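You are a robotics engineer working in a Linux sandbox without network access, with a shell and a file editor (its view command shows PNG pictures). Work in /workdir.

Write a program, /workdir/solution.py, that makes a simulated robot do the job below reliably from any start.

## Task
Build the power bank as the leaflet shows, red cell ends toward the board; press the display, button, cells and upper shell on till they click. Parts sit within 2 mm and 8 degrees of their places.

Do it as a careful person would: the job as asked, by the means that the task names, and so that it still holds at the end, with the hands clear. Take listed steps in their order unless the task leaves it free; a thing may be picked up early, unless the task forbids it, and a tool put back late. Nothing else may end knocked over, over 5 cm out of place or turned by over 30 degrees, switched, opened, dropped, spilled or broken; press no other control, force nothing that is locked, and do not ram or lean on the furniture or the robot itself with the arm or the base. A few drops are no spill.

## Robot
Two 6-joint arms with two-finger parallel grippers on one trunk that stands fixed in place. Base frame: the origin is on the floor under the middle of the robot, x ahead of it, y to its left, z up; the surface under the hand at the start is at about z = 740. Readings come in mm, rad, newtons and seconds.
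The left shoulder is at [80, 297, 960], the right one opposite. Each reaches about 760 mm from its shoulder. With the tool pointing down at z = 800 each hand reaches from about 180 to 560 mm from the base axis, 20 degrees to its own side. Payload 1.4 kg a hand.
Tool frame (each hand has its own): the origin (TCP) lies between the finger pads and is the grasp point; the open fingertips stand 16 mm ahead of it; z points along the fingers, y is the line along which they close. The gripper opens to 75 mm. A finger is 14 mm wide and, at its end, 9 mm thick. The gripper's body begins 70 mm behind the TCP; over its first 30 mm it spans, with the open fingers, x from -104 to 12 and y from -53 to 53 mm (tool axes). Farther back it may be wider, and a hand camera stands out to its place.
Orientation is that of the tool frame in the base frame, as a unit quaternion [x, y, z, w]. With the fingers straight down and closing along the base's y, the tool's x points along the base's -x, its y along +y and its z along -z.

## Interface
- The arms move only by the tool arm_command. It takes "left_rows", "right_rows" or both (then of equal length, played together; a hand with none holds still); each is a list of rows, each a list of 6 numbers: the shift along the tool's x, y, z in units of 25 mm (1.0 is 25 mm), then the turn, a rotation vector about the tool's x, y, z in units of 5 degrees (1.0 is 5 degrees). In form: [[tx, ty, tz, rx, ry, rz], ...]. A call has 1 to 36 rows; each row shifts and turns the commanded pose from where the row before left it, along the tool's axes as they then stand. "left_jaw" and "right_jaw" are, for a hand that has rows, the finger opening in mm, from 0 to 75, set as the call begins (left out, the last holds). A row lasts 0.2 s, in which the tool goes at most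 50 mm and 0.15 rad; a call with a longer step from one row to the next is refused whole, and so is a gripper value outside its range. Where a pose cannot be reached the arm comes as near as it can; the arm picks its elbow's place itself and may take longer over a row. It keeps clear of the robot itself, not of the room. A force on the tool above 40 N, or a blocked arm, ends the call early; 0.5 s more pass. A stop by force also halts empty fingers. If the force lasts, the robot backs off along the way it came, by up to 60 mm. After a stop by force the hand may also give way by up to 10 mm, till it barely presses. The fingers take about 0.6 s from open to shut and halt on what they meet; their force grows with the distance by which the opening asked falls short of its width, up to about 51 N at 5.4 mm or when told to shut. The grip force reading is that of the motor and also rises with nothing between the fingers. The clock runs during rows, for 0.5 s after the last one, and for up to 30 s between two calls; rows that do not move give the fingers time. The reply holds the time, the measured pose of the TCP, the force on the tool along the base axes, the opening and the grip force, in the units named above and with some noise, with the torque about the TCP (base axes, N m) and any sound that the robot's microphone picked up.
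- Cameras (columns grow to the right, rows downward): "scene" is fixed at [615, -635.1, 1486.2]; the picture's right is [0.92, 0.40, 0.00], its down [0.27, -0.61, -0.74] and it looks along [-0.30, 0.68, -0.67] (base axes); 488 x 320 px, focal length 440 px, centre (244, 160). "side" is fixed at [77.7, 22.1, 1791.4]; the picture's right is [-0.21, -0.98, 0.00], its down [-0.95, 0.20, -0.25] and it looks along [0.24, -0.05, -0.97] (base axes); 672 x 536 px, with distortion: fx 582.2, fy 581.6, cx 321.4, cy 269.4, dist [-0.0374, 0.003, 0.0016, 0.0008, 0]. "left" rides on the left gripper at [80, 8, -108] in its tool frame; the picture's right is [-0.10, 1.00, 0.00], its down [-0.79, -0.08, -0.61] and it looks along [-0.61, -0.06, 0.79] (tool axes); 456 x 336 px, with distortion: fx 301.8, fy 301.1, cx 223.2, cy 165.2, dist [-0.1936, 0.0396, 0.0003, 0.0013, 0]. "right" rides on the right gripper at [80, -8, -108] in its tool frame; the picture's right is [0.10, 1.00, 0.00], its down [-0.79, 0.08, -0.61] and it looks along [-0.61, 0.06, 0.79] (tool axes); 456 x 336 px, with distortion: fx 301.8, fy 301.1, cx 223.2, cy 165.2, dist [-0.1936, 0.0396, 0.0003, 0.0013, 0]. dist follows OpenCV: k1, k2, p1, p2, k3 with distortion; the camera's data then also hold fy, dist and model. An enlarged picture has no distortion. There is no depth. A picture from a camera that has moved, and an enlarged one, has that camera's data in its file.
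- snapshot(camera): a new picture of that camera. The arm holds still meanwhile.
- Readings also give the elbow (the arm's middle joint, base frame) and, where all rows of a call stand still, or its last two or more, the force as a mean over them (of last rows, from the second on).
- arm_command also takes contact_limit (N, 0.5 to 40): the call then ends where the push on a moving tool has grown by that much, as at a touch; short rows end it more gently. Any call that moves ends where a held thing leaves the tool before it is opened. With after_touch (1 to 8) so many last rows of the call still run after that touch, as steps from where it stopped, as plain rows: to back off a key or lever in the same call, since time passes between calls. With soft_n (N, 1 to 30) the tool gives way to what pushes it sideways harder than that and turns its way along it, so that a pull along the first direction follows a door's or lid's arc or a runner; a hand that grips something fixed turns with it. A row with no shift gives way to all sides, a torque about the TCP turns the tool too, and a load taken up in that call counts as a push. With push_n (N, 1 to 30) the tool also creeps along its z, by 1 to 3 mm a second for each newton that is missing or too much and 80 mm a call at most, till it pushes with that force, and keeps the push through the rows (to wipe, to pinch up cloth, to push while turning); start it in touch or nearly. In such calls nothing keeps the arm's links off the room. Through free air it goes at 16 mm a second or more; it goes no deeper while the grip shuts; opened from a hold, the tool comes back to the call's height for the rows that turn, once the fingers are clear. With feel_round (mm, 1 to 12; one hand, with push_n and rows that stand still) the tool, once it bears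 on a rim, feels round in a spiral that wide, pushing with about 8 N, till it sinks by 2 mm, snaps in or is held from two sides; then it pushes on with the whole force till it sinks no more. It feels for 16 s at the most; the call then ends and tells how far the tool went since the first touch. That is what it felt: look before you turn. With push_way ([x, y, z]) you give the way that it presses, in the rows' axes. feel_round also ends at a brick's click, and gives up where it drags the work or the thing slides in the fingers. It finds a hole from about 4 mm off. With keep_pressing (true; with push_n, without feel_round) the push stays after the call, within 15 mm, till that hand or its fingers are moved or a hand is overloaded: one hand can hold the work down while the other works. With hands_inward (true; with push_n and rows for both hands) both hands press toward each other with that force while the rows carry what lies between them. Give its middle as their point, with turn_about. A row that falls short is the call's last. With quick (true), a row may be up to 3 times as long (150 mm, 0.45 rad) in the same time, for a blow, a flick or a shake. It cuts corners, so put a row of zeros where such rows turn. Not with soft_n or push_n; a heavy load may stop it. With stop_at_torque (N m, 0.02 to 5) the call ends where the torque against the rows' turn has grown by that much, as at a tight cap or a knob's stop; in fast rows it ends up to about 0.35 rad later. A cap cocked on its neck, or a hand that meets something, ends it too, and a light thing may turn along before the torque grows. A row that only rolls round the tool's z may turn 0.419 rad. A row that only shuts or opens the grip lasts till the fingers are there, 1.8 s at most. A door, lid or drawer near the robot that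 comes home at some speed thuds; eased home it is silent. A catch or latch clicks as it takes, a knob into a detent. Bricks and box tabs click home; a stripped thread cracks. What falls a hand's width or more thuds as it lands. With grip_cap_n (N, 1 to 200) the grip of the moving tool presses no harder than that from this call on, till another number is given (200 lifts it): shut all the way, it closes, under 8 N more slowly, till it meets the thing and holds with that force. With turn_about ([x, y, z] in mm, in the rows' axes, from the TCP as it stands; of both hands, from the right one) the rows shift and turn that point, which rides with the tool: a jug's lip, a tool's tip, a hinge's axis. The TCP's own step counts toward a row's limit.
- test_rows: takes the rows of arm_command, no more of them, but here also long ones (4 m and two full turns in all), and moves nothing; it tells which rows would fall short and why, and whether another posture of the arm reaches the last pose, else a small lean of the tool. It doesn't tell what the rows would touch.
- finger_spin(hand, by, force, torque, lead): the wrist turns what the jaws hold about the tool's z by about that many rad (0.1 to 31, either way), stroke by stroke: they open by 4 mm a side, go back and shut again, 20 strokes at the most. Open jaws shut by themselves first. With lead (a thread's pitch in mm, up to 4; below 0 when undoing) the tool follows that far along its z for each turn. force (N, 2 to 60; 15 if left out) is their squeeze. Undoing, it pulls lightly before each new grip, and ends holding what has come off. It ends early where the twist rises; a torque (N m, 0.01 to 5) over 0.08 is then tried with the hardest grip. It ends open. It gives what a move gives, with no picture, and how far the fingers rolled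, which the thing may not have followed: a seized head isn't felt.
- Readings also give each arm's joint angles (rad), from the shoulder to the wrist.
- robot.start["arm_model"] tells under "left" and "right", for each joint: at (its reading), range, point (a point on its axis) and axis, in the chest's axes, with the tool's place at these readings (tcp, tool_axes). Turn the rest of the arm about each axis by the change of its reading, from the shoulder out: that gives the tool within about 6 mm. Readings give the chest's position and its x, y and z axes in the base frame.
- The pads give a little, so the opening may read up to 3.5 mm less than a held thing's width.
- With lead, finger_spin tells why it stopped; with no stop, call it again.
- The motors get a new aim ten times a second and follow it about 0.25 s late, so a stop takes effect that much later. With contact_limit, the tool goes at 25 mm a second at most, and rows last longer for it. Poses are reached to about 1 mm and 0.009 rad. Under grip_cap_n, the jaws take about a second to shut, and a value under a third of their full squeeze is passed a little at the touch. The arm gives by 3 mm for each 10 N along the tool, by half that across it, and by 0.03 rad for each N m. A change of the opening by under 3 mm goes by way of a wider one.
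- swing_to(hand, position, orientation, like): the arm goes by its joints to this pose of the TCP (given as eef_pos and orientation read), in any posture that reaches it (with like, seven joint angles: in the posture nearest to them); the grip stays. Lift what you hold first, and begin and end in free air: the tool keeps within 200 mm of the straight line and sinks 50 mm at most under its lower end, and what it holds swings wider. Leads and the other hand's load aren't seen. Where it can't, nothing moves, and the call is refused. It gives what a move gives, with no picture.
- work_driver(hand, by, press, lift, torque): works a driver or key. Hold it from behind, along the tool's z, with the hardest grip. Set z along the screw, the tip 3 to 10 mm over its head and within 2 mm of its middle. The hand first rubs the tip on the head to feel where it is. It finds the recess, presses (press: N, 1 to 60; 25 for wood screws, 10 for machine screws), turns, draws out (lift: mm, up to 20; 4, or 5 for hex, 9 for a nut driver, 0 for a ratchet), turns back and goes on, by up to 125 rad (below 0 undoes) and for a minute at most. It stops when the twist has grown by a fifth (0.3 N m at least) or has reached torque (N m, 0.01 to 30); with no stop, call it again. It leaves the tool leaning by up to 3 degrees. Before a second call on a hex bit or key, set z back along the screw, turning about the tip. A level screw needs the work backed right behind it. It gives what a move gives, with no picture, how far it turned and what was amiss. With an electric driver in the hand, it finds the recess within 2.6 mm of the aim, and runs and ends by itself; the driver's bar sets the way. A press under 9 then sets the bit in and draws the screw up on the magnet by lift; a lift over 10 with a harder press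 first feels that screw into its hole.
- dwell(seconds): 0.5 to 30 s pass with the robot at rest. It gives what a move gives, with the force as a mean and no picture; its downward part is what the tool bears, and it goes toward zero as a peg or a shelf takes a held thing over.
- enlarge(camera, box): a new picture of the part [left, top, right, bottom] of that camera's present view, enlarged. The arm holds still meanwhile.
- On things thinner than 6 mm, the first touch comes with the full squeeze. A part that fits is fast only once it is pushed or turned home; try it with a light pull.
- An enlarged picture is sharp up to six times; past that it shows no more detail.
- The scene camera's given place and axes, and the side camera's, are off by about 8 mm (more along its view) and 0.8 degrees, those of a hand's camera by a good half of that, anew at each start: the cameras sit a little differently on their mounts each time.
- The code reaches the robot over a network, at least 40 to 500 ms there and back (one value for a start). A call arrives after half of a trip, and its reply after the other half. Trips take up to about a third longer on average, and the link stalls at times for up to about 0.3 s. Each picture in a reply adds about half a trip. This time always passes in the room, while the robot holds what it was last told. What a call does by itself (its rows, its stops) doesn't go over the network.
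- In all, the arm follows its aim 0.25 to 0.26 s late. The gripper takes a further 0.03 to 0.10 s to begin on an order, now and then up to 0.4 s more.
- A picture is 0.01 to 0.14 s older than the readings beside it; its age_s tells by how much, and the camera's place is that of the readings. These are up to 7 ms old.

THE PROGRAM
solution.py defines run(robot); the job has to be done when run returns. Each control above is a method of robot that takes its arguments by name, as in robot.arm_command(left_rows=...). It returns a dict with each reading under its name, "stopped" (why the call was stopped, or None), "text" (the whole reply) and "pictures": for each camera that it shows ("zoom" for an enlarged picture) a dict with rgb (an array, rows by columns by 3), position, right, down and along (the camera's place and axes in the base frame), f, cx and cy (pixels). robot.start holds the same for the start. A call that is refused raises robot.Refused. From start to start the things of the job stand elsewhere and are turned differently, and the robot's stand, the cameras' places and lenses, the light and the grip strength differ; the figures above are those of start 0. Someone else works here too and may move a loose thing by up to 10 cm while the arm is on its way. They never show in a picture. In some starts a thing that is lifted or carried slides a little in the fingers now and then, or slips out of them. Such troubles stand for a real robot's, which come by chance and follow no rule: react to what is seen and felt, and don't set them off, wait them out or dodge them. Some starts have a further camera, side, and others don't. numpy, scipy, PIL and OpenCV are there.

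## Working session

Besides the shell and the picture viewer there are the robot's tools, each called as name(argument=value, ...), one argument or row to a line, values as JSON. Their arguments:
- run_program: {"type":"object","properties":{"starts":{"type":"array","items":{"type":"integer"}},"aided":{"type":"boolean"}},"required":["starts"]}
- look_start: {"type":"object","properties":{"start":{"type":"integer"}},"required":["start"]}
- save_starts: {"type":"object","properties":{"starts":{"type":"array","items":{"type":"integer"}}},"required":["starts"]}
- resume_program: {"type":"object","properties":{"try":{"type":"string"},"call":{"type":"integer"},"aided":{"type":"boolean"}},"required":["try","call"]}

Start 0 reads:
time_s: 0.0
left_eef_pos: [300.1, 262.1, 955.0]
left_orientation: [0.002, 1.0, -0.002, 0.012]
left_force: [0.4, 0.9, -0.1]
left_torque: [-0.03, -0.04, 0.02]
left_width: 74.9
left_grasp_force: 0.0
left_joint angles: [0.133, 0.037, 0.0, 1.885, 1.196, 1.573, 0.131]
left_elbow: [89.3, 296.5, 1224.6]
right_eef_pos: [292.5, -411.5, 953.7]
right_orientation: [0.002, 1.0, -0.006, -0.007]
right_force: [0.0, 0.8, -0.2]
right_torque: [0.02, 0.02, 0.01]
right_width: 75.0
right_grasp_force: 0.1
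right_joint angles: [-0.374, 0.113, 0.0, 1.815, 1.222, 1.587, -0.37]
right_elbow: [105.5, -320.3, 1219.7]
chest position: [-0.5, -0.0, 959.3]
chest axes: [[1.0, 0.0004, 0.0], [-0.0004, 1.0, 0.0], [0.0, 0.0, 1.0]]
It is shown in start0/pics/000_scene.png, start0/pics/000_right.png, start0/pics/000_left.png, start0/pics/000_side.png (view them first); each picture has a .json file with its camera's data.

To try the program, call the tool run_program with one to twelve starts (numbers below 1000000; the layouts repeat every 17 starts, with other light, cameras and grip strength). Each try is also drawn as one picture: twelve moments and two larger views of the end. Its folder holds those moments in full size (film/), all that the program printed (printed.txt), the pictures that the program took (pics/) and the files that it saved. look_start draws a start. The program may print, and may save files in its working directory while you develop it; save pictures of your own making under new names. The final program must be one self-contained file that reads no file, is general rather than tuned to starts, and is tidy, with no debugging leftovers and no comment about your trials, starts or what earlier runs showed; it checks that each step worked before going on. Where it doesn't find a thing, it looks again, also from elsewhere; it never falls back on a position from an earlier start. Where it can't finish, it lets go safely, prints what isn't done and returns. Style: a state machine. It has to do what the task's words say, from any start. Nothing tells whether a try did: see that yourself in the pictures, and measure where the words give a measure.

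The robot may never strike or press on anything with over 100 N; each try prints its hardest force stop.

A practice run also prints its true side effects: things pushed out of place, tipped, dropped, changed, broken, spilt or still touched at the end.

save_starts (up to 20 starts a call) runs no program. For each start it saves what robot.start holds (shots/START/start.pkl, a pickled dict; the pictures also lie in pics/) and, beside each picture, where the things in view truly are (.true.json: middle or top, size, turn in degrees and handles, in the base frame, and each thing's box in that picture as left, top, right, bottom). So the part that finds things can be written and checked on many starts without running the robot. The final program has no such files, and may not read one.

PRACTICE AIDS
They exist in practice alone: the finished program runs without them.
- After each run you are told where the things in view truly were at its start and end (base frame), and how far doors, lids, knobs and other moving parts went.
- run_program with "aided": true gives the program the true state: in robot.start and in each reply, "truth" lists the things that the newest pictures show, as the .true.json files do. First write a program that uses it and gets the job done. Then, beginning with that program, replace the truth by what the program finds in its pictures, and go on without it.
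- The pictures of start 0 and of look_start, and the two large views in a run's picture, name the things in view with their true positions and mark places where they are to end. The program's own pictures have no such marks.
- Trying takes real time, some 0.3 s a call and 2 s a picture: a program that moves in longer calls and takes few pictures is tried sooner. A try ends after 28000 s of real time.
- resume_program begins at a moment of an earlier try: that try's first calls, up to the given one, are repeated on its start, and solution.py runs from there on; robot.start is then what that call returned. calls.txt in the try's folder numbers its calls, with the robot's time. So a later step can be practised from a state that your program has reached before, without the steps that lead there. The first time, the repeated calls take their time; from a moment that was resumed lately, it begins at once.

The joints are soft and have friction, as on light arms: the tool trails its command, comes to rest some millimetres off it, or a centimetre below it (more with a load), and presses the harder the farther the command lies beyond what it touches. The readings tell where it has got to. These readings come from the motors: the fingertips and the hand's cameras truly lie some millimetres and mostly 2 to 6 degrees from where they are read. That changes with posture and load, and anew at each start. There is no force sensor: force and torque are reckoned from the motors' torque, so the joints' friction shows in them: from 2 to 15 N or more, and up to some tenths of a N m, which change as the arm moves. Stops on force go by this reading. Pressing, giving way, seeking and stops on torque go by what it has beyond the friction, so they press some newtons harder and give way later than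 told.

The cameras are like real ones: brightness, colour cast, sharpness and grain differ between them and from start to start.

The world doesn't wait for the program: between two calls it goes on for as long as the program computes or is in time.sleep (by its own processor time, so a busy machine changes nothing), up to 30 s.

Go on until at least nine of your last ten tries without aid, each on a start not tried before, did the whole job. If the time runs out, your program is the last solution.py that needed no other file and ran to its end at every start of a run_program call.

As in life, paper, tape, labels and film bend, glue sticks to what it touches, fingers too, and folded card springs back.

```bash
cd /workdir; ls -laR . | head -50; for f in start0/pics/*.json; do echo $f; cat $f; echo; done; nproc; free -g; python3 -V
```

```text
.:
total 16
drwxr-xr-x  4 agent agent 4096 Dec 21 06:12 .
drwxr-xr-x 22 root  root  4096 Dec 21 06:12 ..
drwxr-xr-x  2 agent agent 4096 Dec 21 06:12 pics
drwxr-xr-x  3 agent agent 4096 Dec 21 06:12 start0

./pics:
total 8
drwxr-xr-x 2 agent agent 4096 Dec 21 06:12 .
drwxr-xr-x 4 agent agent 4096 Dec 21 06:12 ..

./start0:
total 12
drwxr-xr-x 3 agent agent 4096 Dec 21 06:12 .
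drwxr-xr-x 4 agent agent 4096 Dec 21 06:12 ..
drwxr-xr-x 2 agent agent 4096 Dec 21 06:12 pics

./start0/pics:
total 1148
drwxr-xr-x 2 agent agent   4096 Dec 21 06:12 .
drwxr-xr-x 3 agent agent   4096 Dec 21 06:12 ..
-rw-r--r-- 1 agent agent    270 Jan  1  1970 000_left.json
-rw-r--r-- 1 agent agent 201500 Jan  1  1970 000_left.png
-rw-r--r-- 1 agent agent    275 Jan  1  1970 000_right.json
-rw-r--r-- 1 agent agent 197302 Jan  1  1970 000_right.png
-rw-r--r-- 1 agent agent    196 Jan  1  1970 000_scene.json
-rw-r--r-- 1 agent agent 244945 Jan  1  1970 000_scene.png
-rw-r--r-- 1 agent agent    270 Jan  1  1970 000_side.json
-rw-r--r-- 1 agent agent 496673 Jan  1  1970 000_side.png
start0/pics/000_left.json
{"position": [218.1, 267.4, 1060.2], "right": [0.0976, 0.9952, -0.0], "down": [0.7713, -0.0757, 0.632], "along": [0.629, -0.0617, -0.775], "f": 301.8, "cx": 223.2, "cy": 165.2, "fy": 301.1, "dist": [-0.1936, 0.0396, 0.0003, 0.0013, 0], "model": "radial", "age_s": 0.035}
start0/pics/000_right.json
{"position": [216.3, -416.6, 1062.2], "right": [-0.094, 0.9955, -0.0113], "down": [0.7953, 0.0819, 0.6006], "along": [0.5988, 0.0475, -0.7994], "f": 301.8, "cx": 223.2, "cy": 165.2, "fy": 301.1, "dist": [-0.1936, 0.0396, 0.0003, 0.0013, 0], "model": "radial", "age_s": 0.045}
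start0/pics/000_scene.json
{"position": [615.0, -635.1, 1486.2], "right": [0.9169, 0.3992, 0.0], "down": [0.2664, -0.6119, -0.7447], "along": [-0.2973, 0.6828, -0.6674], "f": 439.6, "cx": 244.0, "cy": 160.0, "age_s": 0.031}
start0/pics/000_side.json
{"position": [77.7, 22.1, 1791.4], "right": [-0.2081, -0.9781, 0.0], "down": [-0.947, 0.2015, -0.2501], "along": [0.2447, -0.0521, -0.9682], "f": 582.2, "cx": 321.4, "cy": 269.4, "fy": 581.6, "dist": [-0.0374, 0.003, 0.0016, 0.0008, 0], "model": "radial", "age_s": 0.02}
2
               total        used        free      shared  buff/cache   available
Mem:               3           0           3           0           0           3
Swap:              0           0           0
Python 3.13.15
```

View /workdir/start0/pics/000_scene.png

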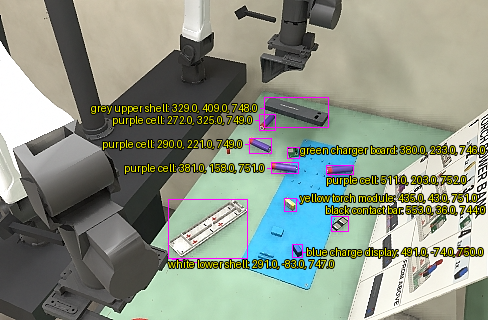

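View /workdir/start0/pics/000_right.png

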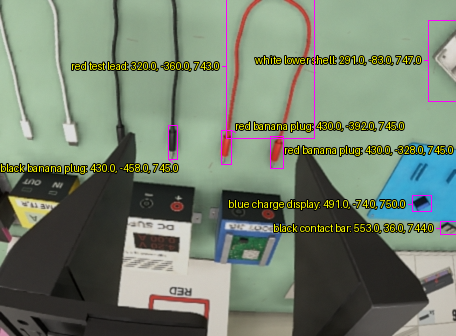

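View /workdir/start0/pics/000_left.png

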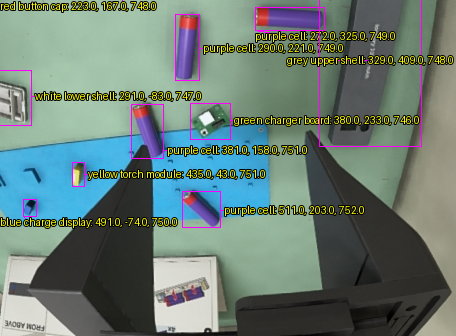

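View /workdir/start0/pics/000_side.png

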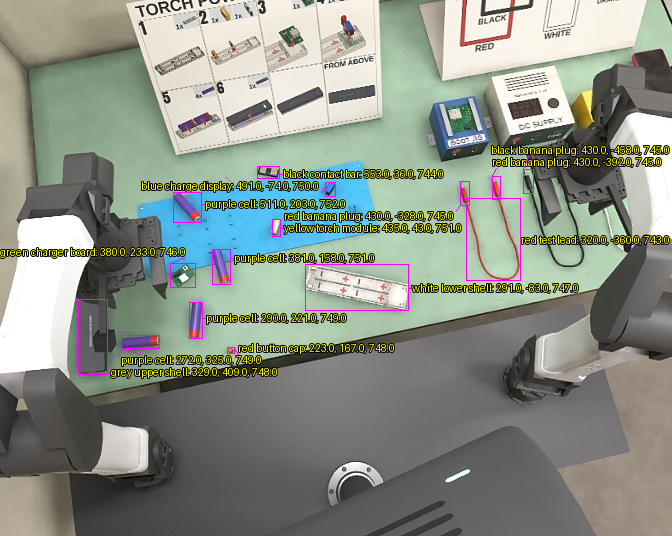

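save_starts(
  starts=[0,1,2,3,4,5,6,7,8,9,10,11,12,13,14,15,16],
)

```text
shots/0: start.pkl, pics/000_scene.true.json, pics/000_right.true.json, pics/000_left.true.json, pics/000_side.true.json
shots/1: start.pkl, pics/000_scene.true.json, pics/000_right.true.json, pics/000_left.true.json, pics/000_side.true.json
shots/2: start.pkl, pics/000_scene.true.json, pics/000_right.true.json, pics/000_left.true.json, pics/000_side.true.json
shots/3: start.pkl, pics/000_scene.true.json, pics/000_right.true.json, pics/000_left.true.json, pics/000_side.true.json
shots/4: start.pkl, pics/000_scene.true.json, pics/000_right.true.json, pics/000_left.true.json, pics/000_side.true.json
shots/5: start.pkl, pics/000_scene.true.json, pics/000_right.true.json, pics/000_left.true.json, pics/000_side.true.json
shots/6: start.pkl, pics/000_scene.true.json, pics/000_right.true.json, pics/000_left.true.json, pics/000_side.true.json
shots/7: start.pkl, pics/000_scene.true.json, pics/000_right.true.json, pics/000_left.true.json, pics/000_side.true.json
shots/8: start.pkl, pics/000_scene.true.json, pics/000_right.true.json, pics/000_left.true.json, pics/000_side.true.json
shots/9: start.pkl, pics/000_scene.true.json, pics/000_right.true.json, pics/000_left.true.json, pics/000_side.true.json
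shots/10: start.pkl, pics/000_scene.true.json, pics/000_right.true.json, pics/000_left.true.json, pics/000_side.true.json
shots/11: start.pkl, pics/000_scene.true.json, pics/000_right.true.json, pics/000_left.true.json, pics/000_side.true.json
shots/12: start.pkl, pics/000_scene.true.json, pics/000_right.true.json, pics/000_left.true.json, pics/000_side.true.json
shots/13: start.pkl, pics/000_scene.true.json, pics/000_right.true.json, pics/000_left.true.json, pics/000_side.true.json
shots/14: start.pkl, pics/000_scene.true.json, pics/000_right.true.json, pics/000_left.true.json, pics/000_side.true.json
shots/15: start.pkl, pics/000_scene.true.json, pics/000_right.true.json, pics/000_left.true.json, pics/000_side.true.json
shots/16: start.pkl, pics/000_scene.true.json, pics/000_right.true.json, pics/000_left.true.json, pics/000_side.true.json
```

```bash
cd /workdir; ls -R shots/0; for f in shots/0/pics/*.true.json; do echo $f; cat $f; echo; done; python3 -c "
import pickle
s=pickle.load(open('shots/0/start.pkl','rb'))
for k,v in s.items():
    if k=='pictures':
        for c,p in v.items(): print(c,{a:(b.shape if hasattr(b,'shape') and a=='rgb' else b) for a,b in p.items()})
    else: print(k,':',v)
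"; pip list 2>/dev/null
```

```text
shots/0:
pics
start.pkl

shots/0/pics:
000_left.json
000_left.png
000_left.true.json
000_right.json
000_right.png
000_right.true.json
000_scene.json
000_scene.png
000_scene.true.json
000_side.json
000_side.png
000_side.true.json
shots/0/pics/000_left.true.json
{"time_s": 0.0, "things": [{"name": "white lower shell", "centre": [291.0, -83.0, 747.0], "size": [188.0, 49.0, 15.0], "yaw": -114.0, "tilt": 0, "foot_top_z": [740.0, 755.0], "box": [-25, 70, 31, 125]}, {"name": "black contact bar", "centre": [553.0, 36.0, 744.0], "size": [5.0, 41.0, 16.0], "yaw": 0.0, "tilt": 95, "foot_top_z": [740.0, 748.0]}, {"name": "yellow torch module", "centre": [435.0, 43.0, 751.0], "size": [9.0, 28.0, 17.0], "yaw": 63.0, "tilt": 0, "foot_top_z": [743.0, 760.0], "box": [72, 162, 84, 186]}, {"name": "green charger board", "centre": [380.0, 233.0, 746.0], "size": [27.0, 40.0, 8.0], "yaw": -154.0, "tilt": 6, "foot_top_z": [740.0, 753.0], "box": [190, 103, 230, 139]}, {"name": "blue charge display", "centre": [491.0, -74.0, 750.0], "size": [11.0, 22.0, 14.0], "yaw": 47.0, "tilt": 0, "foot_top_z": [743.0, 757.0], "box": [23, 199, 36, 216]}, {"name": "red button cap", "centre": [223.0, 167.0, 748.0], "size": [9.0, 9.0, 15.0], "yaw": -58.0, "tilt": 0, "foot_top_z": [740.0, 755.0], "box": [115, -17, 130, -6]}, {"name": "purple cell", "centre": [290.0, 221.0, 749.0], "size": [65.0, 18.0, 18.0], "yaw": 165.0, "tilt": 0, "foot_top_z": [740.0, 758.0], "box": [175, 14, 199, 80]}, {"name": "purple cell", "centre": [381.0, 158.0, 751.0], "size": [65.0, 18.0, 18.0], "yaw": -175.0, "tilt": 4, "foot_top_z": [740.0, 763.0], "box": [131, 104, 163, 158]}, {"name": "purple cell", "centre": [511.0, 203.0, 752.0], "size": [65.0, 18.0, 18.0], "yaw": -150.0, "tilt": 0, "foot_top_z":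 [743.0, 761.0], "box": [182, 191, 220, 227]}, {"name": "purple cell", "centre": [272.0, 325.0, 749.0], "size": [65.0, 18.0, 18.0], "yaw": -97.0, "tilt": 0, "foot_top_z": [740.0, 758.0], "box": [255, 7, 324, 30]}, {"name": "grey upper shell", "centre": [329.0, 409.0, 748.0], "size": [188.0, 49.0, 16.0], "yaw": -6.0, "tilt": 0, "foot_top_z": [740.0, 756.0], "box": [319, -26, 421, 146]}, {"name": "red test lead", "centre": [320.0, -360.0, 743.0], "corners": [[259.0, -337.0, 742.0], [257.0, -385.0, 742.0], [406.0, -392.0, 745.0], [406.0, -328.0, 745.0]], "top_z": 745.0}, {"name": "red banana plug", "centre": [430.0, -392.0, 745.0], "size": [10.0, 10.0, 51.0], "yaw": -90.0, "tilt": 90, "foot_top_z": [740.0, 750.0]}, {"name": "black banana plug", "centre": [430.0, -458.0, 745.0], "size": [10.0, 10.0, 51.0], "yaw": -90.0, "tilt": 90, "foot_top_z": [740.0, 750.0]}, {"name": "red banana plug", "centre": [430.0, -328.0, 745.0], "size": [10.0, 10.0, 51.0], "yaw": -90.0, "tilt": 90, "foot_top_z": [740.0, 750.0]}]}
shots/0/pics/000_right.true.json
{"time_s": 0.0, "things": [{"name": "white lower shell", "centre": [291.0, -83.0, 747.0], "size": [188.0, 49.0, 15.0], "yaw": -114.0, "tilt": 0, "foot_top_z": [740.0, 755.0], "box": [428, 20, 472, 101]}, {"name": "black contact bar", "centre": [553.0, 36.0, 744.0], "size": [5.0, 41.0, 16.0], "yaw": 0.0, "tilt": 95, "foot_top_z": [740.0, 748.0], "box": [440, 221, 458, 234]}, {"name": "yellow torch module", "centre": [435.0, 43.0, 751.0], "size": [9.0, 28.0, 17.0], "yaw": 63.0, "tilt": 0, "foot_top_z": [743.0, 760.0]}, {"name": "green charger board", "centre": [380.0, 233.0, 746.0], "size": [27.0, 40.0, 8.0], "yaw": -154.0, "tilt": 6, "foot_top_z": [740.0, 753.0]}, {"name": "blue charge display", "centre": [491.0, -74.0, 750.0], "size": [11.0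, 22.0, 14.0], "yaw": 47.0, "tilt": 0, "foot_top_z": [743.0, 757.0], "box": [412, 195, 431, 211]}, {"name": "red button cap", "centre": [223.0, 167.0, 748.0], "size": [9.0, 9.0, 15.0], "yaw": -58.0, "tilt": 0, "foot_top_z": [740.0, 755.0]}, {"name": "purple cell", "centre": [290.0, 221.0, 749.0], "size": [65.0, 18.0, 18.0], "yaw": 165.0, "tilt": 0, "foot_top_z": [740.0, 758.0]}, {"name": "purple cell", "centre": [381.0, 158.0, 751.0], "size": [65.0, 18.0, 18.0], "yaw": -175.0, "tilt": 4, "foot_top_z": [740.0, 763.0]}, {"name": "purple cell", "centre": [511.0, 203.0, 752.0], "size": [65.0, 18.0, 18.0], "yaw": -150.0, "tilt": 0, "foot_top_z": [743.0, 761.0]}, {"name": "purple cell", "centre": [272.0, 325.0, 749.0], "size": [65.0, 18.0, 18.0], "yaw": -97.0, "tilt": 0, "foot_top_z": [740.0, 758.0]}, {"name": "grey upper shell", "centre": [329.0, 409.0, 748.0], "size": [188.0, 49.0, 16.0], "yaw": -6.0, "tilt": 0, "foot_top_z": [740.0, 756.0]}, {"name": "red test lead", "centre": [320.0, -360.0, 743.0], "corners": [[259.0, -337.0, 742.0], [257.0, -385.0, 742.0], [406.0, -392.0, 745.0], [406.0, -328.0, 745.0]], "top_z": 745.0, "box": [226, -7, 314, 138]}, {"name": "red banana plug", "centre": [430.0, -392.0, 745.0], "size": [10.0, 10.0, 51.0], "yaw": -90.0, "tilt": 90, "foot_top_z": [740.0, 750.0], "box": [221, 130, 231, 164]}, {"name": "black banana plug", "centre": [430.0, -458.0, 745.0], "size": [10.0, 10.0, 51.0], "yaw": -90.0, "tilt": 90, "foot_top_z": [740.0, 750.0], "box": [168, 125, 177, 159]}, {"name": "red banana plug", "centre": [430.0, -328.0, 745.0], "size": [10.0, 10.0, 51.0], "yaw": -90.0, "tilt": 90, "foot_top_z": [740.0, 750.0], "box": [270, 136, 283, 168]}]}
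shots/0/pics/000_scene.true.json
{"time_s": 0.0, "things": [{"name": "white lower shell", "centre": [291.0, -83.0, 747.0], "size": [188.0, 49.0, 15.0], "yaw": -114.0, "tilt": 0, "foot_top_z": [740.0, 755.0], "box": [168, 199, 247, 258]}, {"name": "black contact bar", "centre": [553.0, 36.0, 744.0], "size": [5.0, 41.0, 16.0], "yaw": 0.0, "tilt": 95, "foot_top_z": [740.0, 748.0], "box": [331, 216, 348, 231]}, {"name": "yellow torch module", "centre": [435.0, 43.0, 751.0], "size": [9.0, 28.0, 17.0], "yaw": 63.0, "tilt": 0, "foot_top_z": [743.0, 760.0], "box": [284, 198, 296, 211]}, {"name": "green charger board", "centre": [380.0, 233.0, 746.0], "size": [27.0, 40.0, 8.0], "yaw": -154.0, "tilt": 6, "foot_top_z": [740.0, 753.0], "box": [287, 147, 299, 158]}, {"name": "blue charge display", "centre": [491.0, -74.0, 750.0], "size": [11.0, 22.0, 14.0], "yaw": 47.0, "tilt": 0, "foot_top_z": [743.0, 757.0], "box": [292, 244, 302, 257]}, {"name": "red button cap", "centre": [223.0, 167.0, 748.0], "size": [9.0, 9.0, 15.0], "yaw": -58.0, "tilt": 0, "foot_top_z": [740.0, 755.0]}, {"name": "purple cell", "centre": [290.0, 221.0, 749.0], "size": [65.0, 18.0, 18.0], "yaw": 165.0, "tilt": 0, "foot_top_z": [740.0, 758.0], "box": [249, 138, 271, 153]}, {"name": "purple cell", "centre": [381.0, 158.0, 751.0], "size": [65.0, 18.0, 18.0], "yaw": -175.0, "tilt": 4, "foot_top_z": [740.0, 763.0], "box": [271, 162, 298, 173]}, {"name": "purple cell", "centre": [511.0, 203.0, 752.0], "size": [65.0, 18.0, 18.0], "yaw": -150.0, "tilt": 0, "foot_top_z": [743.0, 761.0], "box": [326, 165, 353, 174]}, {"name": "purple cell", "centre": [272.0, 325.0, 749.0], "size": [65.0, 18.0, 18.0], "yaw": -97.0, "tilt": 0, "foot_top_z": [740.0, 758.0], "box": [259, 114, 275, 130]}, {"name": "grey upper shell", "centre":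 [329.0, 409.0, 748.0], "size": [188.0, 49.0, 16.0], "yaw": -6.0, "tilt": 0, "foot_top_z": [740.0, 756.0], "box": [264, 97, 328, 127]}, {"name": "red test lead", "centre": [320.0, -360.0, 743.0], "corners": [[259.0, -337.0, 742.0], [257.0, -385.0, 742.0], [406.0, -392.0, 745.0], [406.0, -328.0, 745.0]], "top_z": 745.0}, {"name": "red banana plug", "centre": [430.0, -392.0, 745.0], "size": [10.0, 10.0, 51.0], "yaw": -90.0, "tilt": 90, "foot_top_z": [740.0, 750.0]}, {"name": "black banana plug", "centre": [430.0, -458.0, 745.0], "size": [10.0, 10.0, 51.0], "yaw": -90.0, "tilt": 90, "foot_top_z": [740.0, 750.0]}, {"name": "red banana plug", "centre": [430.0, -328.0, 745.0], "size": [10.0, 10.0, 51.0], "yaw": -90.0, "tilt": 90, "foot_top_z": [740.0, 750.0]}]}
shots/0/pics/000_side.true.json
{"time_s": 0.0, "things": [{"name": "white lower shell", "centre": [291.0, -83.0, 747.0], "size": [188.0, 49.0, 15.0], "yaw": -114.0, "tilt": 0, "foot_top_z": [740.0, 755.0], "box": [305, 264, 408, 310]}, {"name": "black contact bar", "centre": [553.0, 36.0, 744.0], "size": [5.0, 41.0, 16.0], "yaw": 0.0, "tilt": 95, "foot_top_z": [740.0, 748.0], "box": [257, 166, 279, 178]}, {"name": "yellow torch module", "centre": [435.0, 43.0, 751.0], "size": [9.0, 28.0, 17.0], "yaw": 63.0, "tilt": 0, "foot_top_z": [743.0, 760.0], "box": [272, 219, 280, 236]}, {"name": "green charger board", "centre": [380.0, 233.0, 746.0], "size": [27.0, 40.0, 8.0], "yaw": -154.0, "tilt": 6, "foot_top_z": [740.0, 753.0], "box": [170, 263, 195, 287]}, {"name": "blue charge display", "centre": [491.0, -74.0, 750.0], "size": [11.0, 22.0, 14.0], "yaw": 47.0, "tilt": 0, "foot_top_z": [743.0, 757.0], "box": [325, 182, 335, 196]}, {"name": "red button cap", "centre": [223.0, 167.0, 748.0], "size": [9.0, 9.0, 15.0], "yaw": -58.0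, "tilt": 0, "foot_top_z": [740.0, 755.0], "box": [227, 347, 234, 353]}, {"name": "purple cell", "centre": [290.0, 221.0, 749.0], "size": [65.0, 18.0, 18.0], "yaw": 165.0, "tilt": 0, "foot_top_z": [740.0, 758.0], "box": [189, 302, 202, 338]}, {"name": "purple cell", "centre": [381.0, 158.0, 751.0], "size": [65.0, 18.0, 18.0], "yaw": -175.0, "tilt": 4, "foot_top_z": [740.0, 763.0], "box": [212, 249, 230, 284]}, {"name": "purple cell", "centre": [511.0, 203.0, 752.0], "size": [65.0, 18.0, 18.0], "yaw": -150.0, "tilt": 0, "foot_top_z": [743.0, 761.0], "box": [173, 192, 201, 222]}, {"name": "purple cell", "centre": [272.0, 325.0, 749.0], "size": [65.0, 18.0, 18.0], "yaw": -97.0, "tilt": 0, "foot_top_z": [740.0, 758.0], "box": [121, 335, 159, 348]}, {"name": "grey upper shell", "centre": [329.0, 409.0, 748.0], "size": [188.0, 49.0, 16.0], "yaw": -6.0, "tilt": 0, "foot_top_z": [740.0, 756.0], "box": [78, 299, 107, 374]}, {"name": "red test lead", "centre": [320.0, -360.0, 743.0], "corners": [[259.0, -337.0, 742.0], [257.0, -385.0, 742.0], [406.0, -392.0, 745.0], [406.0, -328.0, 745.0]], "top_z": 745.0, "box": [466, 198, 520, 280]}, {"name": "red banana plug", "centre": [430.0, -392.0, 745.0], "size": [10.0, 10.0, 51.0], "yaw": -90.0, "tilt": 90, "foot_top_z": [740.0, 750.0], "box": [492, 176, 500, 199]}, {"name": "black banana plug", "centre": [430.0, -458.0, 745.0], "size": [10.0, 10.0, 51.0], "yaw": -90.0, "tilt": 90, "foot_top_z": [740.0, 750.0], "box": [523, 169, 533, 193]}, {"name": "red banana plug", "centre": [430.0, -328.0, 745.0], "size": [10.0, 10.0, 51.0], "yaw": -90.0, "tilt": 90, "foot_top_z": [740.0, 750.0], "box": [460, 181, 469, 205]}]}
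stopped : None
text : time_s: 0.0
left_eef_pos: [300.1, 262.1, 955.0]
left_orientation: [0.002, 1.0, -0.002, 0.012]
left_force: [0.4, 0.9, -0.1]
left_torque: [-0.03, -0.04, 0.02]
left_width: 74.9
left_grasp_force: 0.0
left_joint angles: [0.133, 0.037, 0.0, 1.885, 1.196, 1.573, 0.131]
left_elbow: [89.3, 296.5, 1224.6]
right_eef_pos: [292.5, -411.5, 953.7]
right_orientation: [0.002, 1.0, -0.006, -0.007]
right_force: [0.0, 0.8, -0.2]
right_torque: [0.02, 0.02, 0.01]
right_width: 75.0
right_grasp_force: 0.1
right_joint angles: [-0.374, 0.113, 0.0, 1.815, 1.222, 1.587, -0.37]
right_elbow: [105.5, -320.3, 1219.7]
chest position: [-0.5, -0.0, 959.3]
chest axes: [[1.0, 0.0004, 0.0], [-0.0004, 1.0, 0.0], [0.0, 0.0, 1.0]]
time_s : 0.0
left_eef_pos : [300.1, 262.1, 955.0]
left_orientation : [0.002, 1.0, -0.002, 0.012]
left_force : [0.4, 0.9, -0.1]
left_torque : [-0.03, -0.04, 0.02]
left_width : 74.9
left_grasp_force : 0.0
left_joint angles : [0.133, 0.037, 0.0, 1.885, 1.196, 1.573, 0.131]
left_elbow : [89.3, 296.5, 1224.6]
right_eef_pos : [292.5, -411.5, 953.7]
right_orientation : [0.002, 1.0, -0.006, -0.007]
right_force : [0.0, 0.8, -0.2]
right_torque : [0.02, 0.02, 0.01]
right_width : 75.0
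right_grasp_force : 0.1
right_joint angles : [-0.374, 0.113, 0.0, 1.815, 1.222, 1.587, -0.37]
right_elbow : [105.5, -320.3, 1219.7]
chest position : [-0.5, -0.0, 959.3]
chest axes : [[1.0, 0.0004, 0.0], [-0.0004, 1.0, 0.0], [0.0, 0.0, 1.0]]
scene {'position': array([ 615. , -635.1, 1486.2]), 'right': array([0.9169, 0.3992, 0.    ]), 'down': array([ 0.2664, -0.6119, -0.7447]), 'along': array([-0.2973,  0.6828, -0.6674]), 'f': 439.6, 'cx': 244.0, 'cy': 160.0, 'age_s': 0.031, 'rgb': (320, 488, 3)}
right {'position': array([ 216.3, -416.6, 1062.2]), 'right': array([-0.094 ,  0.9955, -0.0113]), 'down': array([0.7953, 0.0819, 0.6006]), 'along': array([ 0.5988,  0.0475, -0.7994]), 'f': 301.8, 'cx': 223.2, 'cy': 165.2, 'fy': 301.1, 'dist': array([-0.1936,  0.0396,  0.0003,  0.0013,  0.    ]), 'model': 'radial', 'age_s': 0.045, 'rgb': (336, 456, 3)}
left {'position': array([ 218.1,  267.4, 1060.2]), 'right': array([ 0.0976,  0.9952, -0.    ]), 'down': array([ 0.7713, -0.0757,  0.632 ]), 'along': array([ 0.629 , -0.0617, -0.775 ]), 'f': 301.8, 'cx': 223.2, 'cy': 165.2, 'fy': 301.1, 'dist': array([-0.1936,  0.0396,  0.0003,  0.0013,  0.    ]), 'model': 'radial', 'age_s': 0.035, 'rgb': (336, 456, 3)}
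side {'position': array([  77.7,   22.1, 1791.4]), 'right': array([-0.2081, -0.9781,  0.    ]), 'down': array([-0.947 ,  0.2015, -0.2501]), 'along': array([ 0.2447, -0.0521, -0.9682]), 'f': 582.2, 'cx': 321.4, 'cy': 269.4, 'fy': 581.6, 'dist': array([-0.0374,  0.003 ,  0.0016,  0.0008,  0.    ]), 'model': 'radial', 'age_s': 0.02, 'rgb': (536, 672, 3)}
```

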